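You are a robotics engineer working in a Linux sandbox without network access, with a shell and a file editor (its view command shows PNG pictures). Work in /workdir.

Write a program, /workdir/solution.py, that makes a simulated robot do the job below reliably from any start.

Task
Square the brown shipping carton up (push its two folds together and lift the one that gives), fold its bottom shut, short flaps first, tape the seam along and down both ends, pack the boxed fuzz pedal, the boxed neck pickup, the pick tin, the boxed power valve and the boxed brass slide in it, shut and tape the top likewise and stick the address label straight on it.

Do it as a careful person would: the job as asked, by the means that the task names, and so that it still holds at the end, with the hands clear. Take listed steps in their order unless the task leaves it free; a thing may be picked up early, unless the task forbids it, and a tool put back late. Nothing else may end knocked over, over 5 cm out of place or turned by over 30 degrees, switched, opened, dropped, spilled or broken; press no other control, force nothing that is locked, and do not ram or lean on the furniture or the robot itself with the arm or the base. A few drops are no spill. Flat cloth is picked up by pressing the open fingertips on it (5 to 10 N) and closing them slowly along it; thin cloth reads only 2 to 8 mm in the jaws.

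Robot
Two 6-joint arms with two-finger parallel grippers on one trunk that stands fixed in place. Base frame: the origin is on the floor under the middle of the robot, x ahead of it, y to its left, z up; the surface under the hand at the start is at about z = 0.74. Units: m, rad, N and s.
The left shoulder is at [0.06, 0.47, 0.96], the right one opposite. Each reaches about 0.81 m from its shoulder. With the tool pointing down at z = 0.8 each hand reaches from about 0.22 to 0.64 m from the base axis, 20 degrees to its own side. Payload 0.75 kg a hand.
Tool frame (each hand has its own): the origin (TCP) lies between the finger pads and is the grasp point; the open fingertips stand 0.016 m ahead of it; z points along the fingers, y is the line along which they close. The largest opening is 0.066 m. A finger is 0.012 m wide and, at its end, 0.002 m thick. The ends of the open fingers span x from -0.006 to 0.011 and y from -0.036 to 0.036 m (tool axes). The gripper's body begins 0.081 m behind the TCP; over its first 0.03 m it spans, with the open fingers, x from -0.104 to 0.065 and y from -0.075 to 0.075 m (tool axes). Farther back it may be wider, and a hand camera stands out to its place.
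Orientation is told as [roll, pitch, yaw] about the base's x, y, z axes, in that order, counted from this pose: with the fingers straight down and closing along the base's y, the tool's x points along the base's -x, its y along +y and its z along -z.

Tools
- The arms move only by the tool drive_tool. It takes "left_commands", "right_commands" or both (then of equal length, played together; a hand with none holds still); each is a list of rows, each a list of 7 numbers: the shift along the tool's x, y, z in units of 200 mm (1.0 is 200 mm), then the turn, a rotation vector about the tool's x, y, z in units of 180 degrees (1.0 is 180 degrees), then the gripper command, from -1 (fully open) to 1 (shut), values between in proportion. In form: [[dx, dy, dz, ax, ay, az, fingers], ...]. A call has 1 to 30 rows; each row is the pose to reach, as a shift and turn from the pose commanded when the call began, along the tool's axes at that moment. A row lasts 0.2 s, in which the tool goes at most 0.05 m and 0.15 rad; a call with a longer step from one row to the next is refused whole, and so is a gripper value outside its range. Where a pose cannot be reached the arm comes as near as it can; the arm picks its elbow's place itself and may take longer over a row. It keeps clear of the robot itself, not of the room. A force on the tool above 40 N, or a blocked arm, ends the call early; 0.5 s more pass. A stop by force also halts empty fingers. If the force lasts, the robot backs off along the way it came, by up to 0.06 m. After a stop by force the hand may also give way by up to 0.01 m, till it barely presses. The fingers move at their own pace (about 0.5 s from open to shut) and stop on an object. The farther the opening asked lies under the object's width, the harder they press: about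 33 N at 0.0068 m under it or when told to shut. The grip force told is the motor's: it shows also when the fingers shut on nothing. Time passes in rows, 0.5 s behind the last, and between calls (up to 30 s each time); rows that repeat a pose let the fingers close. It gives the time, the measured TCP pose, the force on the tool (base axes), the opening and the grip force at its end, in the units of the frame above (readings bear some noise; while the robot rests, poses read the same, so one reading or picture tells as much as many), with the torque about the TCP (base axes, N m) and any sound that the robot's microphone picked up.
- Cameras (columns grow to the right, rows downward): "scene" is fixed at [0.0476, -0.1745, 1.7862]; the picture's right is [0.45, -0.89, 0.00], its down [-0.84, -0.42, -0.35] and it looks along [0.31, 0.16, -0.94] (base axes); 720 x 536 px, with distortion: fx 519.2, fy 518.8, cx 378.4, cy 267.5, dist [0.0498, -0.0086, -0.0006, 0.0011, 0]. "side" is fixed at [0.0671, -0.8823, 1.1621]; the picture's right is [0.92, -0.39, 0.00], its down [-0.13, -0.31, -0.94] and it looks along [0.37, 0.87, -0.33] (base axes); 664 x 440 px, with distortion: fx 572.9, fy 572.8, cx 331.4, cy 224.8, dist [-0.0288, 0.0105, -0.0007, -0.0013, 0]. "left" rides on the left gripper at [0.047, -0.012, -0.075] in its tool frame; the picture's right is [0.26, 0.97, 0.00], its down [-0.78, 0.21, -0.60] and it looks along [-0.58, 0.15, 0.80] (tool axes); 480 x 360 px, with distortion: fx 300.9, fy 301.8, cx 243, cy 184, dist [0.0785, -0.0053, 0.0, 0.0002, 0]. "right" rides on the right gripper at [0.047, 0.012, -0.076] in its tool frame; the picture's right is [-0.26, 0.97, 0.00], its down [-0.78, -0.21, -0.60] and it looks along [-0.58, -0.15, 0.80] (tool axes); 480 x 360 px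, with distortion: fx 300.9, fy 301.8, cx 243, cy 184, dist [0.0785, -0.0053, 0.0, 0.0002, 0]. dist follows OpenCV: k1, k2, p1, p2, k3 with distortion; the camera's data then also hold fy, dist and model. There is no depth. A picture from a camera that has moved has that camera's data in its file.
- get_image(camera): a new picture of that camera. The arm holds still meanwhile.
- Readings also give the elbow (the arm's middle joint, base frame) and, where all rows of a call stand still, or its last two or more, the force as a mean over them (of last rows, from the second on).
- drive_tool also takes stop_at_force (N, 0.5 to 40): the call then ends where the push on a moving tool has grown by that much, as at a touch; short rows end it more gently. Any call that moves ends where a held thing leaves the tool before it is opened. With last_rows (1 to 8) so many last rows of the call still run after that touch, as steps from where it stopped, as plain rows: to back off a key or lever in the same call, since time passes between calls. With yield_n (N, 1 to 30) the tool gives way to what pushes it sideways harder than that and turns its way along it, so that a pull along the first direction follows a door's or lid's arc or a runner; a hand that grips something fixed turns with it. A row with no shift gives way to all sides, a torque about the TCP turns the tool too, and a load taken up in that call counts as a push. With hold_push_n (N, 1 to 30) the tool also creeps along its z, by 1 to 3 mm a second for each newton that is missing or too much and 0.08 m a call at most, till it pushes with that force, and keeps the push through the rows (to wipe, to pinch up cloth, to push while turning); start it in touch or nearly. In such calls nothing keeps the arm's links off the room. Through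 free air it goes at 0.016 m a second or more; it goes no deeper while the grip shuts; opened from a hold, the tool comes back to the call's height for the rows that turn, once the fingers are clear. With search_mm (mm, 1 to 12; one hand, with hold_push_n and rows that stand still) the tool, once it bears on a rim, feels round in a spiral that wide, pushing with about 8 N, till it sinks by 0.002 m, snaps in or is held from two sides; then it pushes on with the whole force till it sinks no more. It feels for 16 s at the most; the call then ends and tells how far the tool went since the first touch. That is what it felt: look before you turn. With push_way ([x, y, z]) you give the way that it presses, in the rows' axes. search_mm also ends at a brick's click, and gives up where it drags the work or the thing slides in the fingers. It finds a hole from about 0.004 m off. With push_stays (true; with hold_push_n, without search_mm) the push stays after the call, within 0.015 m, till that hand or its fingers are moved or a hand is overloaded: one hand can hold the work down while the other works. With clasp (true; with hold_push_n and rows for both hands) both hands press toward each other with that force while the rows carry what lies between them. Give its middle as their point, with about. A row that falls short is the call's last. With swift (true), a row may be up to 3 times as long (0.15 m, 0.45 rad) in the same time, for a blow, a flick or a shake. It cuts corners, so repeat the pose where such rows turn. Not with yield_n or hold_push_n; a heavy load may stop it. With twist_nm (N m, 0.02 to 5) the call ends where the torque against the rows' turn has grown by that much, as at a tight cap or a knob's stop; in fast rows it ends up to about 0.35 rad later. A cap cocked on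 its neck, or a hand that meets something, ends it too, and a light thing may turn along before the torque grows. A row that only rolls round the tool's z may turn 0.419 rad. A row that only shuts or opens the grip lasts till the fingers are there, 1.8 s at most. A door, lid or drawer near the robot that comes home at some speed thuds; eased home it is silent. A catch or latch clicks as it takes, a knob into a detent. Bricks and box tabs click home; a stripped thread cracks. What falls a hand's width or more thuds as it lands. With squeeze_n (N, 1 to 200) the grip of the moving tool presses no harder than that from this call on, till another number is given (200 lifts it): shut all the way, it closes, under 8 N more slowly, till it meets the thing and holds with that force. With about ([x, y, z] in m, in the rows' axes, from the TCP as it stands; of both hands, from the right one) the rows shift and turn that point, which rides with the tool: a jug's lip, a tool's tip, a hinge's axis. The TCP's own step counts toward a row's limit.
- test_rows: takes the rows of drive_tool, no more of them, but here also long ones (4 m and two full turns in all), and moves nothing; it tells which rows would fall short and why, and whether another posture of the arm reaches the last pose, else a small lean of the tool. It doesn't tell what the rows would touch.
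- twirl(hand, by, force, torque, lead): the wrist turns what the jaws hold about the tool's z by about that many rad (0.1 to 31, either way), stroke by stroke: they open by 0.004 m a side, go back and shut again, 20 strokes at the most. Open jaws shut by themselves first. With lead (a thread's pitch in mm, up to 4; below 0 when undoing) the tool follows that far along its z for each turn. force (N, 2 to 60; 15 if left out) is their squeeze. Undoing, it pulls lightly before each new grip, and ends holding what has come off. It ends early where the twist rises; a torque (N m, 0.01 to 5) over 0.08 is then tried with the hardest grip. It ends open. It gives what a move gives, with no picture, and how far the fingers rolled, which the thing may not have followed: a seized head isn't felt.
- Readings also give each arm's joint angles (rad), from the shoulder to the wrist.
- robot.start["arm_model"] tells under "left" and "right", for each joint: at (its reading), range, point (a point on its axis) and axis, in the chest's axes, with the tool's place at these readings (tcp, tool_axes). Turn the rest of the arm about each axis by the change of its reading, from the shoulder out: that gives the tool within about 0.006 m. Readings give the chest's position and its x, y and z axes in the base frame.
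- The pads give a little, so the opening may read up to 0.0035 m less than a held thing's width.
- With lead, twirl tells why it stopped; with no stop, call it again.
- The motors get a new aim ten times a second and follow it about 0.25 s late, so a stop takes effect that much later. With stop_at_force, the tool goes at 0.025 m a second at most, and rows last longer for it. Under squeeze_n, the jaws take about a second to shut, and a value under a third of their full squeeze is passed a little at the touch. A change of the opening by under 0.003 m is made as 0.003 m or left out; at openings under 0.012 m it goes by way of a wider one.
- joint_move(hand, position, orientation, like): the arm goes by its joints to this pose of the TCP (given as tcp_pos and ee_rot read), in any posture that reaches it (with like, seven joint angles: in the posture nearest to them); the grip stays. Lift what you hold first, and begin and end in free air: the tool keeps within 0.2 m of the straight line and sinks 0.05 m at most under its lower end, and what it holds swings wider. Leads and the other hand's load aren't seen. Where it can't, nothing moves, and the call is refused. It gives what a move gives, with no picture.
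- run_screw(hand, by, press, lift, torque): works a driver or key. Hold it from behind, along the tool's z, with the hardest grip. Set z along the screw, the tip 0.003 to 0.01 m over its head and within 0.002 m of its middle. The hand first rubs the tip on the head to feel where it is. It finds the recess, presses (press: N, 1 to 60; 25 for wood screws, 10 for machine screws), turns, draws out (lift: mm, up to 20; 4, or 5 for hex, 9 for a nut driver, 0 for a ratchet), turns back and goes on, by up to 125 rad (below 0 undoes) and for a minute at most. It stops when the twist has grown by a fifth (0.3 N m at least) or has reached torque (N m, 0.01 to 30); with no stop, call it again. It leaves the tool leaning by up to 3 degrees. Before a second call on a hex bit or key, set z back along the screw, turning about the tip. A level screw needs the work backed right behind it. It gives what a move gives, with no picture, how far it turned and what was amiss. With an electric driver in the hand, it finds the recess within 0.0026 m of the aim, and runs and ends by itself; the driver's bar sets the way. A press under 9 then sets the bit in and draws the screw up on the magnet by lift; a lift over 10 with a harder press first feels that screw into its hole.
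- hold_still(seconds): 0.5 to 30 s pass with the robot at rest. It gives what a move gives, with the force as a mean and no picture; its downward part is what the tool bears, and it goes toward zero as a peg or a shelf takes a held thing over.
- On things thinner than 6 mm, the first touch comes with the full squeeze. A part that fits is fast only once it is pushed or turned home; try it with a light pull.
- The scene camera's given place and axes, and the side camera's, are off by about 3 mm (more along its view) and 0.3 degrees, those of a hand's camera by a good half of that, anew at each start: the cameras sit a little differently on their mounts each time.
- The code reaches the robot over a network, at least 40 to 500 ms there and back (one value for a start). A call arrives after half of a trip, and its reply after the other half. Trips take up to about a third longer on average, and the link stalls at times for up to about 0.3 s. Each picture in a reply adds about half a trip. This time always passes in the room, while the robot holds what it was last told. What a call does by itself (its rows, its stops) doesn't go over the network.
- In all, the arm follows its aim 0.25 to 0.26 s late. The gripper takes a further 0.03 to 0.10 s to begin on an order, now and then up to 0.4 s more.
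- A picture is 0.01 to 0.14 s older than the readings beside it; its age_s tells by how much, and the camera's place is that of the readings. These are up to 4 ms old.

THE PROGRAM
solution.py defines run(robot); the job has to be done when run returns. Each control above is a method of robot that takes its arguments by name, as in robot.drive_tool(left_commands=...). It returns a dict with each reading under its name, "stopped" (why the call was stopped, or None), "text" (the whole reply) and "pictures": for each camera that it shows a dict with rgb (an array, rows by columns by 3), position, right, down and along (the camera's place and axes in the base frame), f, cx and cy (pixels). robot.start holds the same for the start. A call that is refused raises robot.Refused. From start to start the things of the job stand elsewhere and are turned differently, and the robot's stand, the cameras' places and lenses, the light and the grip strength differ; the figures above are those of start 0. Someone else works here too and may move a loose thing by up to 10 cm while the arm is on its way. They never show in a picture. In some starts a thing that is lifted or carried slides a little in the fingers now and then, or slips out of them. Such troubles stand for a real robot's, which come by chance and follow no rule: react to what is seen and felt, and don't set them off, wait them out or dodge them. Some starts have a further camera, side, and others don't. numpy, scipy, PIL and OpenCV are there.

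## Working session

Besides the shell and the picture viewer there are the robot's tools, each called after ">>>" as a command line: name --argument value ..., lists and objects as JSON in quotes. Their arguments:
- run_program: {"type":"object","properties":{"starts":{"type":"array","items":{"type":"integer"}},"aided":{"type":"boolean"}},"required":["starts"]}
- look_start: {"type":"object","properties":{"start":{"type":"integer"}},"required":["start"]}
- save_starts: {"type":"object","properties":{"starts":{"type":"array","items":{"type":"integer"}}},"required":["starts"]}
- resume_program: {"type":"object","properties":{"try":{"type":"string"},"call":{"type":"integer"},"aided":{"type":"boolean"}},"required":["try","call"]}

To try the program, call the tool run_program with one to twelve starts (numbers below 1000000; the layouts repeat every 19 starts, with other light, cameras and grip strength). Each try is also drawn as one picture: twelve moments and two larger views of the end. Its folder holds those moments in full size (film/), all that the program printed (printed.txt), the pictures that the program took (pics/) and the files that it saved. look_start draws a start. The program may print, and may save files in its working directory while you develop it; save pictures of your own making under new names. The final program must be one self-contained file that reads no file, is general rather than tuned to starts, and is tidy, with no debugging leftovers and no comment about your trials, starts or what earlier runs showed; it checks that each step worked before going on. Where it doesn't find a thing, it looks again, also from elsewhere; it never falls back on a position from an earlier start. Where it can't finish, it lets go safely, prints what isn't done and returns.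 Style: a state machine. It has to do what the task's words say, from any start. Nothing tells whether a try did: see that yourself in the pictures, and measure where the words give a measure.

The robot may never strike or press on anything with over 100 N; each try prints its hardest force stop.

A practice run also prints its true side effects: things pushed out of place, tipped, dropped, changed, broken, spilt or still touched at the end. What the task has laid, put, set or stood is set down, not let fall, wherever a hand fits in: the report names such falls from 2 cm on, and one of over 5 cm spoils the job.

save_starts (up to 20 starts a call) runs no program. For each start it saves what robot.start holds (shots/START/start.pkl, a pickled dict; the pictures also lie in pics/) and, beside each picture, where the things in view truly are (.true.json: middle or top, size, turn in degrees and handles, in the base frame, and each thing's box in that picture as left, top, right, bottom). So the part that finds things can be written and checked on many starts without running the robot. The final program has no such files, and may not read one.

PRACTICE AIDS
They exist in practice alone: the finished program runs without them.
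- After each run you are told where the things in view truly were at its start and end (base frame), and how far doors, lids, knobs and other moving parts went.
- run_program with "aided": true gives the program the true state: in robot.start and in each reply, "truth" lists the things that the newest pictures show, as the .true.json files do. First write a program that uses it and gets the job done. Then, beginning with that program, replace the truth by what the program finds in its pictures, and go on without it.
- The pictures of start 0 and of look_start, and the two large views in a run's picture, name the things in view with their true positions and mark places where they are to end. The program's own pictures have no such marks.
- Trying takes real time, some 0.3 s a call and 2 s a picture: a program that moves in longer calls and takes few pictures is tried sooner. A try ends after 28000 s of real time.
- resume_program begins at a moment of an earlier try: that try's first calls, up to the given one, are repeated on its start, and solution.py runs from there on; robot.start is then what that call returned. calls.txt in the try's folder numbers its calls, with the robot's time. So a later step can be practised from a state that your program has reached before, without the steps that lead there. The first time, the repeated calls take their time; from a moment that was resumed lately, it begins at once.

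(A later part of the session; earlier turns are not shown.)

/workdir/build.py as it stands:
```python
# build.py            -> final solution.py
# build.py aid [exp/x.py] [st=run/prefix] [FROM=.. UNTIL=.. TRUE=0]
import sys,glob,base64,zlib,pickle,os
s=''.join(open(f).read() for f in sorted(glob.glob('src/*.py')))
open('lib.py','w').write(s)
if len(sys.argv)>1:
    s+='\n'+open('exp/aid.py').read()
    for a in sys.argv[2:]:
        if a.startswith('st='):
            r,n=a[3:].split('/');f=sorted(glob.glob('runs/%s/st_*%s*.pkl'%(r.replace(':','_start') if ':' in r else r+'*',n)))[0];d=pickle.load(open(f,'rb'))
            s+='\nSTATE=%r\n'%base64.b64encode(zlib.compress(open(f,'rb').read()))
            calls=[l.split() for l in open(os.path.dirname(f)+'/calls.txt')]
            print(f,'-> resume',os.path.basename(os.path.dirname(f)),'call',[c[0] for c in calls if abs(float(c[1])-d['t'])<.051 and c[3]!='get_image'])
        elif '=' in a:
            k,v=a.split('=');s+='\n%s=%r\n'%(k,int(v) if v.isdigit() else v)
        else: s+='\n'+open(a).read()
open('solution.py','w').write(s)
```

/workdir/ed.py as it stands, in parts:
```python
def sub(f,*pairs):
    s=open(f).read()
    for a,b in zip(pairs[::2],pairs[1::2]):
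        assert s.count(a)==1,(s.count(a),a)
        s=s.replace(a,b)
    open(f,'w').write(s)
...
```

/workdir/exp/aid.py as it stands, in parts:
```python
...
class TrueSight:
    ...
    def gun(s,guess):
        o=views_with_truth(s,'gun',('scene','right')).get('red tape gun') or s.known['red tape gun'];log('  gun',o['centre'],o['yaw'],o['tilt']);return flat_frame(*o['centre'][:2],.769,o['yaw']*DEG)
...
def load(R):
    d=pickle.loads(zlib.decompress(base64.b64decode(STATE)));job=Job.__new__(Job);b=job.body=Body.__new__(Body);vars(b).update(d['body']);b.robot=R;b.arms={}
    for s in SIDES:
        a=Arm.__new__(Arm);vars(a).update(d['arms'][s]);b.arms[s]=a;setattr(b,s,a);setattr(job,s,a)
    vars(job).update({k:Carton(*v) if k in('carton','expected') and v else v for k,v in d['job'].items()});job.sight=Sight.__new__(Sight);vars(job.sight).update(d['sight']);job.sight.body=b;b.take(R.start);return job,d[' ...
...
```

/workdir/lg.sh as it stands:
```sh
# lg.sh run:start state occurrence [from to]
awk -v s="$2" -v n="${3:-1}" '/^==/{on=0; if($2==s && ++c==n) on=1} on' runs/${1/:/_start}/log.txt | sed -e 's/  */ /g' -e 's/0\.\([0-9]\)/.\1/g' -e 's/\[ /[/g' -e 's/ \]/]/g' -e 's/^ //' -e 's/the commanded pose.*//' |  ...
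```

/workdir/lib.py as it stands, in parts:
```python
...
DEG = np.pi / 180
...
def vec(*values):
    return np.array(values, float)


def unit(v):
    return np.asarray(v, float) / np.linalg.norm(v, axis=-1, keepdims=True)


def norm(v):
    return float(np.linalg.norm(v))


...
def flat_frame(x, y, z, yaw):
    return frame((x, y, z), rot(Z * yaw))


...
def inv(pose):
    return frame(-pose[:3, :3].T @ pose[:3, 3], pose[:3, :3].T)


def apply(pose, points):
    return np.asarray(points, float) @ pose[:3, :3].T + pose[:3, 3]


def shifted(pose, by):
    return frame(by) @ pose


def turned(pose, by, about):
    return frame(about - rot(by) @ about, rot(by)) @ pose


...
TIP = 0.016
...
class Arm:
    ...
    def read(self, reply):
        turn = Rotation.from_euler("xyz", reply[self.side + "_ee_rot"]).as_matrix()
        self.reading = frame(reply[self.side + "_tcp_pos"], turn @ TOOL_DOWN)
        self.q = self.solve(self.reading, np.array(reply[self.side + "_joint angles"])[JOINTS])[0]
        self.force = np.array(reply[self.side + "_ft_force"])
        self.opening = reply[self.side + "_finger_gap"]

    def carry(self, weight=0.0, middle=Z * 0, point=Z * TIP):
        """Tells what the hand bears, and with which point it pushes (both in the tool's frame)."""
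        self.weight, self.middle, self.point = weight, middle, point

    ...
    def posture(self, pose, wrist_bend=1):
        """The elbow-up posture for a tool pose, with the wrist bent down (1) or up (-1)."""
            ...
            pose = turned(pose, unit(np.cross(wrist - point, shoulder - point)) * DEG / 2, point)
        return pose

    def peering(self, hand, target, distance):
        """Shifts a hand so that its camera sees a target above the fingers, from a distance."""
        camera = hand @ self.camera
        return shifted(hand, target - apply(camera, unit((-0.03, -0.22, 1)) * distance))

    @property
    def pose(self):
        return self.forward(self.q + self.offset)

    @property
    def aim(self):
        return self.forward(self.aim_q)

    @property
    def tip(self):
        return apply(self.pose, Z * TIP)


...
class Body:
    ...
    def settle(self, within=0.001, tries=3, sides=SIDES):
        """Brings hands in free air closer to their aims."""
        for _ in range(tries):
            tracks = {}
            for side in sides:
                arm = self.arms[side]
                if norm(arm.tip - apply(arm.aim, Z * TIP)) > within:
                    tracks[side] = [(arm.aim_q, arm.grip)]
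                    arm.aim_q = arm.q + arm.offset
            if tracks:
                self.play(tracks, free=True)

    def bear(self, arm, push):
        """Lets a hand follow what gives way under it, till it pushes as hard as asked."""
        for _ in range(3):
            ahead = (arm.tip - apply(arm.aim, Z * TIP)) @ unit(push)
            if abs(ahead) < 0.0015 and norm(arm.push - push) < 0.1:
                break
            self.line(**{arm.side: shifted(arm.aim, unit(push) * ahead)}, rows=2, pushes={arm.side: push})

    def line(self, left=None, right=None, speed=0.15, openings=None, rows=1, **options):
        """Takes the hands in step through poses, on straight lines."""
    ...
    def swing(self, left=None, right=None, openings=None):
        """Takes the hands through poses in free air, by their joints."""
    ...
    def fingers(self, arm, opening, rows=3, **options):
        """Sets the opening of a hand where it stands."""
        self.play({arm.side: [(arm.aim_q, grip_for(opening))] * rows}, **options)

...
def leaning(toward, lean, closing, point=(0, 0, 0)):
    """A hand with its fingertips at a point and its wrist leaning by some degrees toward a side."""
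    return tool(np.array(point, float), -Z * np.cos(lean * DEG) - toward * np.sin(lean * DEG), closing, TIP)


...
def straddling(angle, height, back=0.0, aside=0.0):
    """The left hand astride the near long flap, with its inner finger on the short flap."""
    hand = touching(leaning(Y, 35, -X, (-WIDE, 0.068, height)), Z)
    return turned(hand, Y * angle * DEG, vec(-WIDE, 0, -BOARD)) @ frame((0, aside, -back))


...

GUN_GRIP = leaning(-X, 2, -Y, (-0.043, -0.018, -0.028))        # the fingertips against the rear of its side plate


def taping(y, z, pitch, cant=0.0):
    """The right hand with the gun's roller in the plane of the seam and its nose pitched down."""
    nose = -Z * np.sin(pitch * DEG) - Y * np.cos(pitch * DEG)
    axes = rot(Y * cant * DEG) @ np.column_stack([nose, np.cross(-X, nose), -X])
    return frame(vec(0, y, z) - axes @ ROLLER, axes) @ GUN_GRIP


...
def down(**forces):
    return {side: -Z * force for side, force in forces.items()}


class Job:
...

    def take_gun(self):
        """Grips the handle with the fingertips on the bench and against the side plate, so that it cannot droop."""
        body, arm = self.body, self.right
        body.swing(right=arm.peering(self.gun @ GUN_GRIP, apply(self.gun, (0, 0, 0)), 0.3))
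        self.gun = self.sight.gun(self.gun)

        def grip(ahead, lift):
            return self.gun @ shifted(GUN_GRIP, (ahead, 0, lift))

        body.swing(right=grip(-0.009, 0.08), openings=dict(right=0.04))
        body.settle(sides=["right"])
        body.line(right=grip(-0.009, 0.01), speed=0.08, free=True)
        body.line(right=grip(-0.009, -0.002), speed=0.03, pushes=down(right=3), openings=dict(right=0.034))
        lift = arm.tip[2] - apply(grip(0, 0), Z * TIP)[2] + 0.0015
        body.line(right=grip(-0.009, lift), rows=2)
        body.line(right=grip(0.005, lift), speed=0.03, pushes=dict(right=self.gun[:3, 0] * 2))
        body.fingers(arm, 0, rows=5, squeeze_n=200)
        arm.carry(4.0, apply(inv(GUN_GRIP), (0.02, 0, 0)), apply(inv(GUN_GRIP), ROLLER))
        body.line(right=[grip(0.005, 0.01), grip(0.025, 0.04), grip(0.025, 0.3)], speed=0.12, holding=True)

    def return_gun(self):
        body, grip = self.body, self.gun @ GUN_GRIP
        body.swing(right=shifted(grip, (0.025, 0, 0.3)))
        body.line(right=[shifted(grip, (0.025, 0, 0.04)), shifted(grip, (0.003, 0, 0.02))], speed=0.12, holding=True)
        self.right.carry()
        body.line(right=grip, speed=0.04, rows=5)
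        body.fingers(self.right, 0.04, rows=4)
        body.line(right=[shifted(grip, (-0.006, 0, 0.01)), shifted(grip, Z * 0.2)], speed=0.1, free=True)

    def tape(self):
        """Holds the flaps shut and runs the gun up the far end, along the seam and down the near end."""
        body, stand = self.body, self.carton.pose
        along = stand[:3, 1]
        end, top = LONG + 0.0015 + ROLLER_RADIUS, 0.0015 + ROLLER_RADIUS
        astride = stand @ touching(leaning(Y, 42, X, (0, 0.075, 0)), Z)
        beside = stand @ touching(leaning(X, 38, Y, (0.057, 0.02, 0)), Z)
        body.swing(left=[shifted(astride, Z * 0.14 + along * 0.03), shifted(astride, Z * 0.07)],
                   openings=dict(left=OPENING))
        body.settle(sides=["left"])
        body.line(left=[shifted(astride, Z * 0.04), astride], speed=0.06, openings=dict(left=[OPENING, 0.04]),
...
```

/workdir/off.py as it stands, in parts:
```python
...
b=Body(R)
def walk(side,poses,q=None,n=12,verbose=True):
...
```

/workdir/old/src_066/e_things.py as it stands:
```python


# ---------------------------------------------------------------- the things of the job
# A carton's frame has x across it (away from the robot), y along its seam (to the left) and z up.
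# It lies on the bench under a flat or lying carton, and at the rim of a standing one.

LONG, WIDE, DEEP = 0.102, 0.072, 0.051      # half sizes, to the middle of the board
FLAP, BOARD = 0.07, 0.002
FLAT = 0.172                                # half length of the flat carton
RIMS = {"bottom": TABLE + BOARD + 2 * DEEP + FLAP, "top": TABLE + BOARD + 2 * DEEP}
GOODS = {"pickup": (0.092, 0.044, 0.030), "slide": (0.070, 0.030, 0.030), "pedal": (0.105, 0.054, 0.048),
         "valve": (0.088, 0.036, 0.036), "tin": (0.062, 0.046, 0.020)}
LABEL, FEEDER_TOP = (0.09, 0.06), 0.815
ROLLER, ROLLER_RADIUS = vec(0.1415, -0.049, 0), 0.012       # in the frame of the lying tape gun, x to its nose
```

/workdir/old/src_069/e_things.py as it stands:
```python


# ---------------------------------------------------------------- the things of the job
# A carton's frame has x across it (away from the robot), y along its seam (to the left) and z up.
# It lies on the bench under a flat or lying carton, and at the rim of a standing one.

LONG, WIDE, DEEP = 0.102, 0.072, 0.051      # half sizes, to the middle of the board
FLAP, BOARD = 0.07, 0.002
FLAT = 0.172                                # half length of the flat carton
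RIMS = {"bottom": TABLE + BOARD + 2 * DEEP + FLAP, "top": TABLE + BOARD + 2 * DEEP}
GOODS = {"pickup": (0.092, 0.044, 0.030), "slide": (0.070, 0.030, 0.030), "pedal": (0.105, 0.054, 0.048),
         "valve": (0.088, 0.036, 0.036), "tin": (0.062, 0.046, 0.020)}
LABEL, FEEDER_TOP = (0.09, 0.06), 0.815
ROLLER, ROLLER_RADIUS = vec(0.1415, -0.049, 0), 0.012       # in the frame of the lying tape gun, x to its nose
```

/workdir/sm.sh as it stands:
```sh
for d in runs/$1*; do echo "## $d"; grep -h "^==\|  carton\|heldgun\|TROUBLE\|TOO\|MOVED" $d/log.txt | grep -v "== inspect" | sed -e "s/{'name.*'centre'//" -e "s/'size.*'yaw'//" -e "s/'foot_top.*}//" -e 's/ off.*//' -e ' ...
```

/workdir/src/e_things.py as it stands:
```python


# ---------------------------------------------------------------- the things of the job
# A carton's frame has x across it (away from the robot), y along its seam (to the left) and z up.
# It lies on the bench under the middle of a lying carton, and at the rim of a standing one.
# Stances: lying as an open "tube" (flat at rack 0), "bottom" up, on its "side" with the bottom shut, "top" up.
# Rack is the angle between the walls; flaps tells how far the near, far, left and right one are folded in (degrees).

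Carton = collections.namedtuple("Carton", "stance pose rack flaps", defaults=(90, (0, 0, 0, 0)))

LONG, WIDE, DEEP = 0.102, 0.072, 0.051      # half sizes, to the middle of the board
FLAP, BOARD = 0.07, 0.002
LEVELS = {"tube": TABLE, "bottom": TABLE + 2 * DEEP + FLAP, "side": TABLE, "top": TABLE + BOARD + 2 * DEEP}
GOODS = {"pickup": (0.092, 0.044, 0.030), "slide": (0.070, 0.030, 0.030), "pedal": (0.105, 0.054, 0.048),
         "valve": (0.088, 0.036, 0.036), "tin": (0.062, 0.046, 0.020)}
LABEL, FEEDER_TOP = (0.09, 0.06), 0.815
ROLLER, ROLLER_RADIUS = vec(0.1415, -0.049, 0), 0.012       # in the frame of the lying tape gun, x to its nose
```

```bash
cd /workdir; cat ed.py; cat dry.py; cat off.py; grep -c MOVED runs/07*/log.txt
```

```text
def sub(f,*pairs):
    s=open(f).read()
    for a,b in zip(pairs[::2],pairs[1::2]):
        assert s.count(a)==1,(s.count(a),a)
        s=s.replace(a,b)
    open(f,'w').write(s)
J='src/h_job.py';P='src/g_poses.py';B='src/b_arm.py';S='src/f_sight.py';AID='exp/aid.py'
# dry.py [starts...] : run solution.py (aid build) against an ideal kinematic robot and report clearances
import pickle,sys,io,contextlib,traceback,os,collections
import numpy as np
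from scipy.spatial.transform import Rotation
os.environ['DRY']='1';src=open('solution.py').read().replace('trail = rubbing *','trail = 0 *');LAY=pickle.load(open('layouts.pkl','rb'));os.chdir('v')
LIM=float(os.environ.get('LIM',.006))
def boxpts(x,y,z,n=(3,3,2)): return np.array(np.meshgrid(*[np.linspace(*r,k) for r,k in zip((x,y,z),n)])).reshape(3,-1).T
def hand(g):
    P={}
    P['finger']=np.array([(sx*w,s*(g/2+t*k),-b) for b,w,t in((-.016,.006,.002),(-.003,.0095,.006),(.01,.013,.01),(.035,.021,.02),(.05,.025,.023),(.078,.025,.023)) for s in(1,-1) for sx in(1,0,-1) for k in(0,1)])
    P['rail']=boxpts((-.017,.017),(-.075,.075),(-.1,-.078),(2,11,2))
    P['d405']=boxpts((-.115,-.05),(-.03,.03),(-.135,-.095),(4,3,2));P['cam']=boxpts((.045,.065),(-.025,.025),(-.095,-.072),(2,3,2))
    P['wrist']=boxpts((-.035,.035),(-.035,.035),(-.23,-.1),(2,2,5));return P
def sdbox(p,c,h):
    d=np.abs(p-c)-h;return np.linalg.norm(np.maximum(d,0),axis=1)+np.minimum(d.max(1),0)
def sdcyl(p,c,r,h):
    d=np.c_[np.linalg.norm(p[:,:2]-c[:2],axis=1)-r,np.abs(p[:,2]-c[2])-h];return np.linalg.norm(np.maximum(d,0),axis=1)+np.minimum(d.max(1),0)
A=np.array;SEEN=set()
def one(start):
    ns={};exec(compile(src,'solution.py','exec'),ns);F=ns['flat_frame'];ap=ns['apply'];inv=ns['inv'];DEG=ns['DEG']
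    st=pickle.load(open('../shots/%s/start.pkl'%start,'rb'));L=LAY[int(start)]
    T=A(L['order tray']['centre'][:2]) if 'order tray' in L else A(L['address label']['centre'][:2])+(.068,.722)
    g=L.get('red tape gun');G=F(*g['centre'][:2],.769,g['yaw']*DEG) if g else F(T[0]+.01,T[1]-.57,.769,4*DEG)
    goods={n:F(T[0]+x,T[1]+y,.744+ns['GOODS'][n][2],w*DEG) for n,x,y,w in(('pedal',.085,.035,-88),('pickup',.002,.04,-93),('tin',-.08,.05,-85),('valve',.065,-.063,1),('slide',-.065,-.052,-4))}
    card=F(T[0]+.275,T[1]-.26,.74,9.5*DEG)@ns['frame'](axes=ns['rot'](A([0,12*DEG,0])))
    gunpts=np.r_[[(.038+.054*np.cos(a),.011+.054*np.sin(a),z) for a in np.arange(0,6.28,.4) for z in(-.028,.028)],[(.1415+.011*np.cos(a),-.049+.011*np.sin(a),z) for a in np.arange(0,6.28,.8) for z in(-.026,.026)],boxpts((-.153,-.025),(-.029,-.007),(-.012,.012),(5,2,2))]
    def gunsd(p):
        p=ap(inv(G),p);return np.minimum.reduce([sdcyl(p,A([.038,.011,0]),.054,.029),sdcyl(p,A([.1415,-.049,0]),.012,.028),sdbox(p,A([-.089,-.018,0]),A([.064,.011,.012])),sdbox(p,A([.06,-.025,0]),A([.075,.02,.029]))])
    obst={'table':lambda p:sdbox(p,A([T[0]+.31,0,.64]),A([.5,2,.1])),'platform':lambda p:sdbox(p,A([-.12,0,.745]),A([.3,.8,.1])),'tray':lambda p:sdbox(p,A([*T,.746]),A([.135,.11,.006])),
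          'feeder':lambda p:sdbox(p,A([T[0]-.03,T[1]-.722,.777]),A([.059,.06,.0375])),'card':lambda p:sdbox(ap(inv(card),p),A([.01,0,.2]),A([.01,.22,.2]))}
    worst={}
    class Dry:
        long_flaps=(0,0)
        def __init__(s,b): pass
        def tray(s,*a): return F(*T,.74,0)
        def carton(s,e,last):
            c=L.get('brown shipping carton')
            if last is None and c: return ns['Carton']('tube',F(*c['centre'][:2],.74,(c['yaw']+90)*DEG)@ns['frame']((0,-.07,0)),2)
            if os.environ.get('RACK') and e.stance=='bottom' and last.stance=='tube': return e._replace(rack=78,pose=e.pose@F(.01,0,0,.2))
            if os.environ.get('RACK') and e.stance=='tube' and e.rack>70 and last.rack<10: return e._replace(rack=50,pose=e.pose@F(.0,0.03,0,.1))
            if os.environ.get('RACK') and e.flaps[0]==50 and last.flaps[0]<=0: return e._replace(flaps=(24,0,87,78))
            return e
        def gun(s,*a): return G
        def good(s,n,*a): return goods[n]
        def held_label(s,g): return g
        def held_gun(s,g): return g
        def label(s,*a): return F(T[0]-.068,T[1]-.722,.815,0)
    ns['TrueSight']=Dry;ns['calibrate']=lambda b,v:{'left':999,'right':999,'scene':999};ns['TRUE']=1;ns['STIFFNESS']*=1000
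    class Fake:
        Refused=ValueError
        def __init__(s):
            s.arms={k:ns['Arm'](st,k) for k in ns['SIDES']};s.t=0;s.g={k:.066 for k in s.arms};s.calls=0;s.state=''
            if ns.get('STATE'):
                import zlib,base64;d=pickle.loads(zlib.decompress(base64.b64decode(ns['STATE'])))['arms']
                for k,a in s.arms.items(): a.q=d[k]['q'];s.g[k]=d[k]['opening'];a.offset=d[k]['offset']
            s.start={**st,**s.reply()}
        def reply(s):
            r={'stopped':None,'time_s':round(s.t,1),'text':'','heard':'rip snap'}
            for k,a in s.arms.items():
                P=a.forward(a.q);r[k+'_tcp_pos']=P[:3,3];r[k+'_ee_rot']=Rotation.from_matrix(P[:3,:3]@np.diag([-1.,1,-1])).as_euler('xyz')
                r[k+'_joint angles']=np.insert(a.q,2,0);r[k+'_ft_force']=np.zeros(3);r[k+'_finger_gap']=s.g[k];r[k+'_grasp_force']=0;r[k+'_ft_torque']=np.zeros(3)
            return r
        def note(s,key,d):
            fr=[x for x in traceback.extract_stack() if x.filename=='solution.py' and x.name not in('f','play','line','both','swing','settle','fingers','move','roll','lay','bear')][-1]
            key=(s.state+('T' if s.job.carton and s.job.carton.stance=='top' else ''),)+key
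            if d<worst.get(key,(9,))[0]: worst[key]=(d,fr.lineno)
        def check(s):
            job=s.job;H={k:{n:ap(a.forward(a.q+a.offset),p) for n,p in hand(s.g[k]).items()} for k,a in s.arms.items()};O=dict(obst)
            held=job.right.weight>3
            if held: H['right']['gun']=ap(s.arms['right'].forward(s.arms['right'].q+s.arms['right'].offset)@inv(ns['GUN_GRIP']),gunpts)
            else: O['gun']=gunsd
            for n in job.to_pack: O[n]=lambda p,n=n:sdbox(ap(inv(goods[n]),p),A([0,0,-ns['GOODS'][n][2]/2]),A(ns['GOODS'][n])/2)
            if job.carton is not None and job.carton.pose[2,3]>.8 and s.state in('fold_short','fold_long','tape','label'):
                C=job.carton.pose;O['carton']=lambda p:sdbox(ap(inv(C),p),A([0,0,-.1]),A([.074,.104,.1]))
            for k in H:
                for n,p in H[k].items():
                    for o,sd in O.items():
                        if n=='finger' and(o in('table','carton') or o=='gun' and s.state=='tape' or s.state=='pack' and o in('tray',job.to_pack[0])) or n=='gun' and o=='table': continue
                        d=sd(p).min()
                        if d<LIM-.004*(o=='carton')-.005*(o=='carton' and n=='gun')-.004*(o=='tray' and n=='finger'): s.note((k[0],n,o),d)
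            a,b=(np.vstack(list(H[k].values())) for k in H)
            if np.linalg.norm(a.mean(0)-b.mean(0))<.4:
                d=np.linalg.norm(a[:,None]-b[None],axis=2).min()
                if d<LIM+.012: s.note(('hands',),d-.012)
        def drive_tool(s,left_commands=None,right_commands=None,**o):
            s.calls+=1;P={k:a.forward(a.q) for k,a in s.arms.items()};rows={k:r for k,r in(('left',left_commands),('right',right_commands)) if r};n=len(list(rows.values())[0])
            for i in range(n):
                for k in rows:
                    a=s.arms[k];r=rows[k][i];q,e=a.solve(P[k]@ns['frame'](A(r[:3])*.2,ns['rot'](A(r[3:6])*np.pi)),a.q);j=abs(q-a.q).max();a.q=q;s.g[k]=(1-r[6])*.033
                    if s.state=='pack' and k=='left' and r[6]==1: s.g[k]=ns['GOODS'][s.job.to_pack[0]][1]
                    if k=='right' and s.state=='tape' and r[6]==1: s.g[k]=.022
                    if abs(q[4])<.3 and not any(x.name=='swing' for x in traceback.extract_stack()): s.note((k[0],'q4'),abs(q[4])/DEG/1e3)
                    sl=a.slack(q+a.offset)
                    if sl<.02 and s.state!='survey': s.note((k[0],'slack',str((q/DEG).round().astype(int)[2:]) if 0 else ''),sl)
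                s.check()
            s.t+=n*.2+.7;return s.reply()
        def get_image(s,camera): s.sz=0;return {'pictures':{camera:st['pictures'].get(camera,st['pictures']['scene'])},'truth':[]}
        def test_rows(s,**k): return {'text':''}
        def hold_still(s,seconds): return s.reply()
    f=Fake()
    try:
        with contextlib.redirect_stdout(io.StringIO()): ns['run'](f)
        print('start',start,T,'dry ok: %.0f s, %d calls'%(f.t,f.calls))
    except Exception:
        print('start',start,T,f.state,''.join([l for l in traceback.format_exc().splitlines(True) if '^^' not in l and '~~' not in l][-7:]),{k:(a.q*57.3).round() for k,a in f.arms.items()})
    by=collections.defaultdict(list)
    for k,(d,l) in worst.items(): by[k[0]].append('%s %.0f@%d'%('-'.join(k[1:]),d*1e3,l));SEEN.add(l)
    for k,v in by.items(): print('   ',k,'; '.join(v))
for s in sys.argv[1:] or['11']: one(s)
if os.environ.get('SRC','1')=='1':
    for l in sorted(SEEN): print(l,src.split('\n')[l-1].strip()[:90])
# offline kinematics helpers
import pickle
from lib import *
np.set_printoptions(precision=2,suppress=True,linewidth=200)
st=pickle.load(open('shots/11/start.pkl','rb'))
class R: start=st
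b=Body(R)
def walk(side,poses,q=None,n=12,verbose=True):
    a=b.arms[side]; q=a.posture(poses[0]) if q is None else q; worst=9;out=[]
    for A,B in zip(poses,poses[1:]):
        jump=0;mq4=9
        for t in np.linspace(0,1,n+1)[1:]:
            q2,e=a.solve(blend(A,B,t),q);jump=max(jump,np.abs(q2-q).max());q=q2;worst=min(worst,a.slack(q) if e<1e-3 else -9);mq4=min(mq4,abs(q[4]))
        if verbose: print('  ',side,(q/DEG).round(0),'slack %.2f jump %.0f minq4 %.0f'%(a.slack(q),jump/DEG,mq4/DEG),'wrist',a.chain(q)[1][4].round(3))
    return q,worst
runs/070_start2/log.txt:0
runs/071_start8/log.txt:0
runs/072_start8/log.txt:0
runs/073_start0/log.txt:0
runs/073_start13/log.txt:0
runs/073_start16/log.txt:0
runs/073_start2/log.txt:0
runs/073_start4/log.txt:0
runs/073_start8/log.txt:0
runs/074_start16/log.txt:0
```

```bash
cd /workdir; bash sm.sh 073
```

```text
## runs/073_start0
|survey: tube [.32 .008] -7 2 |centre: tube [.325 .016] -1 2 |square: tube [ .312 -.014] -9 78 |stand_up: bottom [.368 .005] -2 89 |fold_short: bottom [.369 .011] -3 88 [43 -0 88 84.]|fold_long: bottom [.362 .006] -7 87 [52 44 89 88.]|turn_to_tape: bottom [ .378 -0 ] 67 87 [52 44 89 88.]|tape: heldgun : [.522, -.116, 1.107], : 65.0, 'tilt': 135, [ .509 -.165 1.109]TROUBLE the tape does not take [('tape', 1052), ('lay', 1044)]
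## runs/073_start13
|survey: tube [ .444 -.083] 2 2 |centre: tube [ .348 -.083] -1 2 |square: tube [ .347 -.115] -1 79 |stand_up: bottom [ .377 -.033] 1 88 |fold_short: bottom [.397 .035] -2 88 [36 -0 88 82.]|true_up: bottom [ .376 -.033] 1 88 [35 -0 88 82.]|fold_short: bottom [.406 .043] -1 87 [35 -0 88 81.]|true_up: bottom [ .378 -.034] 0 87 [35 -0 88 81.]|fold_short: bottom [.395 .041] -13 88 [37 -0 88 82.]|true_up: bottom [ .376 -.033] -1 87 [36 -0 88 82.]|fold_long: bottom [ .373 -.039] -6 87 [53 46 89 88.]|turn_to_tape: bottom [ .38 -.035] 65 87 [53 45 89 88.]|tape: heldgun : [.505, -.203, 1.102], : 35.0, 'tilt': 93, [ .506 -.207 1.111]TROUBLE the tape does not take [('tape', 1055), ('lay', 1044)]
## runs/073_start16
|survey: tube [.288 .056] 17 2 |centre: tube [.322 .066] 2 2 |square: tube [.318 .045] 2 79 |stand_up: bottom [.374 .002] 3 87 |fold_short: bottom [.4 .081] 1 87 [32 -0 88 80.]|true_up: bottom [.382 .001] 1 87 [32 -0 88 80.]|fold_short: bottom [.397 .1 ] 14 87 [32 -0 88 80.]|true_up: bottom [ .383 -.001] 0 87 [32 -0 88 80.]|fold_short: bottom [.395 .059] 2 88 [36 -0 88 82.]|true_up: bottom [ .381 -.002] 1 88 [36 -0 88 82.]|fold_short: bottom [.403 .073] 1 88 [36 -0 88 82.]|true_up: bottom [ .381 -.001] 0 88 [36 -0 88 82.]TOO OFTEN fold_short
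## runs/073_start2
|survey: tube [ .353 -.092] 13 2 |centre: tube [ .337 -.087] 4 2 |centre: tube [ .332 -.086] 1 2 |square: tube [ .33 -.111] 0 78 |stand_up: tube [ .437 -.035] 0 68 |stand_up: bottom [ .351 -.031] 5 73 [ 0 0 -0 1.]|true_up: bottom [ .387 -.033] -7 89 [ 0 0 -0 1.]|fold_short: bottom [.376 .039] -12 88 [35 -1 88 82.]|true_up: bottom [ .378 -.029] -2 88 [34 -1 88 82.]|fold_short: bottom [.311 .102] -88 89 [21 -1 88 78.]|true_up: bottom [ .498 -.023] -7 87 [22 -0 88 78.]|true_up:TROUBLE the left hand cannot reach its goal [('true_up', 904), ('turn', 891)]
## runs/073_start4
|survey: tube [.494 .006] 5 2 |centre: tube [.408 .014] -1 2 |centre: tube [.397 .016] 0 2 |square: tube [ .396 -.004] 1 78 |stand_up: bottom [ .411 -0 ] 11 78 |true_up: bottom [.418 .003] -1 89 [ 1 -0 0 -0.]|fold_short: bottom [.414 .085] -14 87 [34 0 88 81.]|true_up: bottom [ .423 -0 ] 1 87 [34 0 88 81.]|fold_short: bottom [.429 .021] 0 88 [44 0 88 84.]|true_up: bottom [ .423 -.001] 1 87 [44 0 88 83.]|fold_long: bottom [ .422 -.008] -4 87 [53 45 89 88.]|turn_to_tape: bottom [ .425 -.003] 66 87 [53 45 89 88.]|tape: heldgun : [.56, -.16, 1.119], : 5.0, 'tilt': 91, [ .553 -.167 1.11 ]TROUBLE the tape does not take [('tape', 1052), ('lay', 1044)]
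## runs/073_start8
|survey: tube [.428 .094] 20 2 |centre: tube [.366 .108] 4 2 |centre: tube [.349 .114] 0 2 |square: tube [.345 .075] -1 78 |stand_up: bottom [.367 .043] -1 89 |fold_short: bottom [.367 .035] -5 87 [43 -1 88 83.]|fold_long: bottom [.365 .029] -9 87 [53 45 89 88.]|turn_to_tape: bottom [.38 .041] 65 87 [53 45 89 88.]|tape: heldgun : [.504, -.131, 1.106], : 5.0, 'tilt': 95, [ .506 -.129 1.112] bottom [.379 .036] 66 87 [90 90 90 90.]|turn_back: bottom [.378 .042] 4 87 [90 90 90 90.]|lay_down: side [.387 .043] 1 87 |set_upright: top [.336 .059] 0 93 [ 1 1 0 -0.]|spread: top [.335 .056] 0 93 [-31 -34 0 -0.]|pack: top [.327 .052] -5 93 [-31 -34 0 -0.]|pack: top [.324 .05 ] -6 93 [-31 -34 0 -0.]|pack: top [.33 .049] -7 93 [-31 -34 0 -0.]|pack: top [.329 .049] -7 93 [-31 -34 0 -0.]|pack: top [.333 .048] -7 93 [-31 -34 0 -0.]|fold_short: top [.338 .053] -11 92 [ 44 -34 85 88.]|true_up: top [.325 .05 ] -7 91 [ 43 -25 84 87.]|fold_long: top [.325 .05 ] -7 92 [52 44 87 88.]|turn_to_tape: top [.381 .04 ] 62 91 [52 43 87 88.]|tape: heldgun : [.495, -.137, 1.107], : 41.0, 'tilt': 94, [ .497 -.136 1.112]TROUBLE the tape does not take [('tape', 1055), ('lay', 1044)]
```

```bash
cd /workdir; bash lg.sh 073:2 stand_up 1; bash lg.sh 073:2 stand_up 2;  bash lg.sh 073:4 stand_up 1; bash lg.sh 073:8 stand_up 1; ls runs/073_start2/film
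```

```text
== 104.1
85 tip_over:854 | l[.33 .078 1.051] e[0 0 1] F[3 -3 -1] g.0659 | r[.332 -.314 1.049] e[2 -1 -1] F[0 1 1] g.0659 
86 tip_over:856 | l[.332 .033 .95] e[2 -1 0] F[-3 3 2] g.0659 | r[.33 -.268 .951] e[0 0 1] F[0 0 2] g.0659 
87 tip_over:857 | l[.331 .01 .85] e[1 0 0] F[-2 4 2] g.0659 | r[.334 -.245 .85] e[4 0 0] F[-2 0 2] g.0659 
88 tip_over:858 | l[.331 .011 .848] e[1 0 -2] F[2 -1 -4] g.0659 | r[.33 -.245 .85] e[0 0 0] F[2 -1 2] g.0659 
89 tip_over:858 | l[.329 .01 .849] e[-1 0 -1] F[2 -2 -4] g.0659 
90 tip_over:858 | l[.328 .01 .85] e[-2 -1 0] F[2 -2 -3] g.0659 
91 tip_over:859 | l[.33 -.01 .852] e[0 1 2] F[-4 8 5] g.0658 | r[.334 -.226 .848] e[4 -3 -2] F[-2 -4 1] g.0659 
92 tip_over:860 | l[.33 -.013 .852] e[0 -2 2] F[-5 13 5] g.0655 | r[.336 -.225 .849] e[6 -2 -1] F[0 -8 1] g.0659 
93 tip_over:861 | l[.413 .068 .884] e[-3 -5 8] F[-4 5 5] g.0657 | r[.41 -.135 .874] e[-6 4 -2] F[-4 -7 2] g.0659 
94 tip_over:862 | l[.417 .069 .869] e[1 -3 10] F[-4 6 6] g.0655 | r[.409 -.135 .857] e[-7 4 -2] F[-5 -7 4] g.0659 
95 tip_over:863 | l[.415 .091 .862] e[-1 -2 1] F[5 -2 -3] g.0659 | r[.414 -.159 .856] e[-2 -1 -5] F[4 2 -4] g.0659 
96 tip_over:864 | l[.416 .165 1.04] e[0 3 -1] F[1 0 -2] g.0659 | r[.415 -.23 1.041] e[-1 -1 0] F[0 0 -3] g.0659 
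== 135.9
102 tip_over:854 | l[.437 .15 1.05] e[0 0 0] F[0 0 2] g.0659 | r[.438 -.244 1.048] e[1 -1 -2] F[1 1 1] g.0659 
103 tip_over:856 | l[.439 .104 .95] e[2 0 0] F[-3 2 2] g.0659 | r[.434 -.197 .949] e[-3 1 -1] F[1 0 1] g.0659 
104 tip_over:857 | l[.439 .082 .851] e[2 0 1] F[-3 2 3] g.0659 | r[.439 -.174 .85] e[2 0 0] F[-2 -1 3] g.0659 
105 tip_over:858 | l[.439 .08 .849] e[2 -1 -1] F[4 -1 -4] g.0659 | r[.437 -.174 .849] e[0 1 -1] F[5 0 -3] g.0659 
106 tip_over:858 | l[.437 .081 .849] e[0 -1 -1] F[3 -3 -4] g.0659 | r[.436 -.174 .849] e[-1 0 -1] F[0 0 -3] g.0659 
107 tip_over:858 | l[.436 .081 .85] e[-1 0 0] F[4 -2 -4] g.0659 | r[.439 -.175 .851] e[2 0 1] F[-2 1 -3] g.0659 
108 tip_over:859 | l[.439 .061 .852] e[2 2 2] F[-5 8 5] g.0658 | r[.442 -.156 .852] e[5 -4 2] F[-2 -5 3] g.0659 
109 tip_over:860 | l[.439 .06 .852] e[2 1 2] F[-5 11 6] g.0657 | r[.444 -.157 .852] e[7 -4 2] F[-1 -8 2] g.0659 
110 tip_over:861 | l[.41 .067 .876] e[-6 -6 0] F[-5 5 1] g.0659 | r[.414 -.138 .875] e[-2 1 -1] F[-4 -6 1] g.0659 
111 tip_over:862 | l[.411 .068 .862] e[-5 -5 3] F[-5 8 3] g.0659 | r[.416 -.136 .862] e[0 3 3] F[-3 -7 4] g.0659 
112 tip_over:863 | l[.415 .09 .86] e[-1 -2 -1] F[5 -2 -4] g.0659 | r[.415 -.159 .86] e[-1 0 -1] F[4 1 -4] g.0659 
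113 tip_over:864 | l[.415 .165 1.041] e[-1 2 0] F[-1 -1 -2] g.0659 | r[.416 -.231 1.04] e[0 -2 -1] F[-1 0 -2] g.0659 
== 11.3
85 tip_over:854 | l[.392 .185 1.051] e[-1 0 1] F[3 -2 -2] g.0658 | r[.4 -.207 1.051] e[0 0 1] F[0 2 1] g.0660 
86 tip_over:856 | l[.394 .139 .952] e[0 -1 2] F[-3 2 2] g.0658 | r[.4 -.161 .95] e[1 1 0] F[1 -1 2] g.0660 
87 tip_over:857 | l[.396 .116 .85] e[2 -1 0] F[-2 2 3] g.0658 | r[.401 -.138 .85] e[3 0 0] F[-2 -3 3] g.0660 
88 tip_over:858 | l[.395 .117 .851] e[1 0 1] F[0 0 2] g.0658 | r[.4 -.138 .85] e[1 0 0] F[4 0 -2] g.0660 
89 tip_over:858 | l[.394 .117 .849] e[0 0 -1] F[1 -2 -1] g.0658 | r[.397 -.138 .849] e[-2 1 -1] F[0 1 -4] g.0660 
90 tip_over:858 | r[.399 -.138 .85] e[1 0 0] F[3 1 -5] g.0660 
91 tip_over:859 | l[.395 .096 .85] e[1 1 0] F[-5 7 5] g.0656 | r[.403 -.121 .852] e[5 -5 2] F[-2 -7 3] g.0660 
92 tip_over:860 | l[.393 .093 .85] e[-1 -2 0] F[-3 8 4] g.0656 | r[.403 -.118 .852] e[5 -1 2] F[-1 -7 3] g.0660 
93 tip_over:861 | l[.448 .101 .874] e[-8 -5 -2] F[-7 7 2] g.0660 | r[.454 -.106 .874] e[-2 0 -2] F[-5 -5 1] g.0660 
94 tip_over:862 | l[.451 .101 .859] e[-5 -5 0] F[-4 5 2] g.0660 | r[.457 -.106 .858] e[1 0 -1] F[-4 -6 2] g.0660 
95 tip_over:863 | l[.456 .125 .858] e[0 0 -3] F[5 -2 -4] g.0658 | r[.455 -.126 .859] e[-1 0 -2] F[6 2 -3] g.0660 
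96 tip_over:864 | l[.454 .198 1.04] e[-2 3 -1] F[0 0 -4] g.0658 | r[.454 -.198 1.041] e[-2 -2 0] F[0 1 -3] g.0660 
== 101.5
85 tip_over:854 | l[.348 .264 1.049] e[0 0 -1] F[1 -1 0] g.0658 | r[.34 -.127 1.05] e[-1 0 0] F[0 1 1] g.0660 
86 tip_over:856 | l[.347 .219 .952] e[-1 0 2] F[1 1 2] g.0658 | r[.341 -.081 .95] e[-1 1 0] F[-2 -3 2] g.0660 
87 tip_over:857 | l[.35 .196 .852] e[3 0 2] F[-2 0 2] g.0658 | r[.343 -.058 .852] e[1 1 2] F[-2 -2 3] g.0660 
88 tip_over:858 | l[.347 .197 .85] e[0 0 0] F[1 0 2] g.0658 | r[.343 -.059 .849] e[1 0 -1] F[1 0 0] g.0660 
89 tip_over:858 | r[.342 -.058 .849] e[-1 1 -1] F[2 3 -4] g.0660 
90 tip_over:858 | l[.347 .197 .849] e[0 0 -1] F[1 1 -4] g.0658 
91 tip_over:859 | l[.348 .176 .85] e[2 2 0] F[-4 9 6] g.0658 | r[.349 -.04 .853] e[6 -3 3] F[-2 -8 4] g.0660 
92 tip_over:860 | l[.348 .175 .85] e[2 1 0] F[-5 14 8] g.0653 | r[.352 -.04 .853] e[9 -3 3] F[0 -10 4] g.0660 
93 tip_over:861 | l[.414 .151 .873] e[-2 -2 -3] F[-4 7 2] g.0658 | r[.414 -.058 .875] e[-2 0 -1] F[-5 -8 1] g.0660 
94 tip_over:862 | l[.416 .151 .86] e[0 -2 1] F[-4 6 4] g.0660 | r[.416 -.057 .865] e[0 1 6] F[-5 -9 6] g.0660 
95 tip_over:863 | l[.415 .172 .856] e[-1 -1 -5] F[4 -2 -4] g.0658 | r[.415 -.079 .859] e[-1 0 -2] F[4 2 -4] g.0660 
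96 tip_over:864 | l[.416 .243 1.039] e[0 0 -2] F[0 -1 -3] g.0658 | r[.415 -.151 1.04] e[0 -2 -1] F[0 0 -3] g.0660 
00_0s.png
01_24s.png
02_51s.png
03_68s.png
04_90s.png
05_111s.png
06_136s.png
07_167s.png
08_207s.png
09_250s.png
10_297s.png
11_317s.png
```

```bash
cd /workdir; cp -r src old/src_074; cat > /tmp/e.py <<'E'
from ed import *
sub(P,'(-WIDE, 0.068, height)), Z)','(-WIDE, 0.055, height)), Z)',
'''GUN_GRIP = leaning(-X, 2, -Y, (-0.043, -0.018, -0.028))        # the fingertips against the rear of its side plate
''','''GUN_GRIP = leaning(-X, 2, -Y, (-0.042, -0.018, -0.024))


def gun_on_nose(angle, lift=0.0):
    """The right hand with the gun tipped about the corner at its roller, so that the bench keeps it from drooping."""
    toward = vec(0.5, -0.87, 0)
    corner = ROLLER + toward * ROLLER_RADIUS - Z * GUN_HEIGHT
    return shifted(turned(GUN_GRIP, np.cross(Z, toward) * angle * DEG, corner), Z * lift)
''')
sub('src/e_things.py','''ROLLER, ROLLER_RADIUS = vec(0.1415, -0.049, 0), 0.012       # in the frame of the lying tape gun, x to its nose
''','''GUN_HEIGHT = 0.029                                          # of the middle of the lying tape gun
ROLLER, ROLLER_RADIUS = vec(0.1415, -0.049, 0), 0.012       # in its frame, x to its nose
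''')
sub(B,'''    def bear(self, arm, push):
        """Lets a hand follow what gives way under it, till it pushes as hard as asked."""
        for _ in range(3):
            ahead = (arm.tip - apply(arm.aim, Z * TIP)) @ unit(push)
''','''    def bear(self, arm, push):
        """Lets a hand follow what gives way under it, till it pushes as hard as asked."""
        for _ in range(3):
            ahead = arm.miss @ unit(push)
''','''    @property
    def tip(self):
''','''    @property
    def miss(self):
        """How far the point that the hand works with is off its aim."""
        return apply(self.pose, self.point) - apply(self.aim, self.point)

    @property
    def tip(self):
''','if norm(arm.tip - apply(arm.aim, Z * TIP)) > within:','if norm(arm.miss) > within:')
s=open(J).read()
a=s.index('    def take_gun(self):');b=s.index('    def tape(self):')
s=s[:a]+'''    def take_gun(self):
        """Grips the handle as deep as the bench allows and tips the gun up over its nose."""
        body, arm = self.body, self.right
        body.swing(right=arm.peering(self.gun @ GUN_GRIP, apply(self.gun, (0, 0, 0)), 0.3))
        self.gun = self.sight.gun(self.gun)

        def grip(ahead, lift):
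            return self.gun @ shifted(GUN_GRIP, (ahead, 0, lift))

        body.swing(right=grip(-0.014, 0.08), openings=dict(right=0.04))
        body.settle(sides=["right"])
        body.line(right=grip(-0.014, 0.006), speed=0.08, free=True)
        body.line(right=grip(-0.014, -0.008), speed=0.03, pushes=down(right=3), openings=dict(right=0.034))
        self.gun = shifted(self.gun, Z * (arm.tip[2] - apply(self.gun, -Z * GUN_HEIGHT)[2]))
        body.line(right=[grip(-0.014, 0.001), grip(0, 0)], speed=0.03, free=True)
        body.settle(sides=["right"])
        body.fingers(arm, 0, rows=5, squeeze_n=200)
        arm.carry(2.5, apply(inv(GUN_GRIP), (-0.04, 0, 0)), apply(inv(GUN_GRIP), ROLLER))
        body.line(right=[self.gun @ gun_on_nose(angle) for angle in range(5, 56, 10)], speed=0.1, holding=True)
        arm.carry(4.0, apply(inv(GUN_GRIP), (0.02, 0, 0)), arm.point)
        body.line(right=[self.gun @ gun_on_nose(58, 0.05), self.gun @ gun_on_nose(70, 0.25)], speed=0.12, holding=True)

    def return_gun(self):
        body, arm = self.body, self.right
        self.flip_wrist(arm.posture(self.gun @ gun_on_nose(70, 0.25)))
        body.line(right=[self.gun @ gun_on_nose(58, 0.05), self.gun @ gun_on_nose(55, 0.012)], speed=0.12)
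        arm.carry(2.5, apply(inv(GUN_GRIP), (-0.04, 0, 0)), arm.point)
        body.line(right=[self.gun @ gun_on_nose(angle, 0.001) for angle in range(45, -1, -9)], speed=0.1)
        arm.carry()
        body.fingers(arm, 0.04, rows=4)
        body.line(right=[self.gun @ shifted(GUN_GRIP, by) for by in ((-0.006, 0, 0.01), (0, 0, 0.2))], speed=0.1, free=True)

    def flip_wrist(self, goal):
        """Takes the gun from one bend of the wrist to the other while the forearm is high and nearly level."""
        upright = goal if goal[4] < 0 else self.right.aim_q
        self.body.swing(right=[np.r_[upright[:3], 1, side * 0.3, -1.2] for side in (-np.sign(goal[4]), np.sign(goal[4]))]
                        + [goal])

'''+s[b:]
open(J,'w').write(s)
E
python3 /tmp/e.py; python3 build.py; cat > /tmp/k.py <<'E'
from off import *
L=pickle.load(open('layouts.pkl','rb'))
a=b.right
for T,gy in (((.33,.22),6),((.48,.22),6),((.48,.22),-1),((.33,.42),0),((.48,.42),6)):
    G=flat_frame(T[0]+.01,T[1]-.575,.769,gy*DEG)
    print(T,gy,(a.posture(G@GUN_GRIP)/DEG).round())
    q,w=walk('right',[G@gun_on_nose(x,l) for x,l in((0,0),(10,0),(30,0),(55,0),(70,.25))])
    x,y=T;stand=flat_frame(max(.38,x-.06),np.clip(0,y-.375,y-.255),LEVELS['bottom'],65*DEG)
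    ready=shifted(stand @ taping(-0.14, 0.06, 88), -stand[:3, 0] * 0.1);print('   ready',(a.posture(ready,-1)/DEG).round(),'end',(a.posture(stand@taping(.15,.1,55),-1)/DEG).round())
E
python3 -c "exec(open('/tmp/k.py').read())"
```

```text
(0.33, 0.22) 6 [  22.   14.  142.   -2.   21. -163.]
   right [  13.   11.  140.   17.   32. -188.] slack -0.26 jump 3 minq4 22 wrist [ 0.32 -0.41  0.98]
   right [  -2.   13.  130.   28.   58. -207.] slack -0.61 jump 3 minq4 34 wrist [ 0.37 -0.48  1.  ]
   right [ -15.   27.  112.   32.   88. -216.] slack -0.75 jump 3 minq4 60 wrist [ 0.43 -0.57  0.98]
   right [ -20.   15.   83.   50.  134. -187.] slack -0.24 jump 4 minq4 92 wrist [ 0.47 -0.62  1.19]
   ready [ 16.   3. 105. -77. -50.  66.] end [ 86.   2. 102.  63. -25. -95.]
(0.48, 0.22) 6 [  14.   30.  110.   -0.   38. -172.]
   right [   8.   29.  106.   12.   48. -186.] slack -0.23 jump 1 minq4 39 wrist [ 0.47 -0.41  0.98]
   right [  -2.   34.   92.   25.   73. -199.] slack -0.45 jump 2 minq4 50 wrist [ 0.52 -0.48  1.  ]
   right [ -11.   49.   68.   36.  104. -201.] slack -0.49 jump 3 minq4 75 wrist [ 0.58 -0.57  0.98]
   right [ -15.   66.   -8.   96.  145. -126.] slack -0.36 jump 32 minq4 107 wrist [ 0.59 -0.61  1.18]
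   ready [ 15.  10.  96. -80. -51.  69.] end [ 79.   3. 101.  54. -19. -87.]
(0.48, 0.22) -1 [  14.   30.  110.   -1.   38. -164.]
   right [   9.   28.  107.   13.   46. -179.] slack -0.11 jump 2 minq4 38 wrist [ 0.46 -0.41  0.98]
   right [  -2.   31.   97.   28.   68. -195.] slack -0.38 jump 2 minq4 48 wrist [ 0.5  -0.48  1.  ]
   right [ -13.   44.   77.   39.   98. -200.] slack -0.47 jump 2 minq4 71 wrist [ 0.56 -0.58  0.98]
   right [ -17.   45.   33.   72.  135. -155.] slack -0.20 jump 8 minq4 101 wrist [ 0.58 -0.63  1.19]
   ready [ 15.  10.  96. -80. -51.  69.] end [ 79.   3. 101.  54. -19. -87.]
(0.33, 0.42) 0 [  52.   28.  115.   -3.   37. -126.]
   right [  46.   23.  118.   14.   36. -145.] slack 0.49 jump 2 minq4 36 wrist [ 0.31 -0.21  0.98]
   right [  32.   19.  121.   42.   46. -179.] slack -0.11 jump 3 minq4 36 wrist [ 0.35 -0.28  1.  ]
   right [  14.   24.  118.   57.   70. -201.] slack -0.50 jump 3 minq4 48 wrist [ 0.41 -0.38  0.98]
   right [   6.    5.   97.   64.  106. -170.] slack 0.04 jump 3 minq4 73 wrist [ 0.44 -0.43  1.19]
   ready [ 28.   8.  98. -73. -39.  64.] end [  87.   17.   81.   75.  -24. -108.]
(0.48, 0.42) 6 [  37.   42.   86.   -1.   51. -148.]
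   right [  33.   39.   86.   11.   54. -160.] slack 0.22 jump 1 minq4 51 wrist [ 0.47 -0.21  0.98]
   right [  22.   40.   81.   31.   68. -178.] slack -0.08 jump 2 minq4 55 wrist [ 0.52 -0.28  1.  ]
   right [  11.   49.   68.   48.   91. -186.] slack -0.24 jump 2 minq4 70 wrist [ 0.58 -0.37  0.98]
   right [   5.   53.   18.   77.  123. -141.] slack -0.16 jump 14 minq4 94 wrist [ 0.62 -0.42  1.19]
   ready [ 25.  15.  89. -77. -41.  69.] end [  81.   18.   80.   71.  -19. -105.]
```

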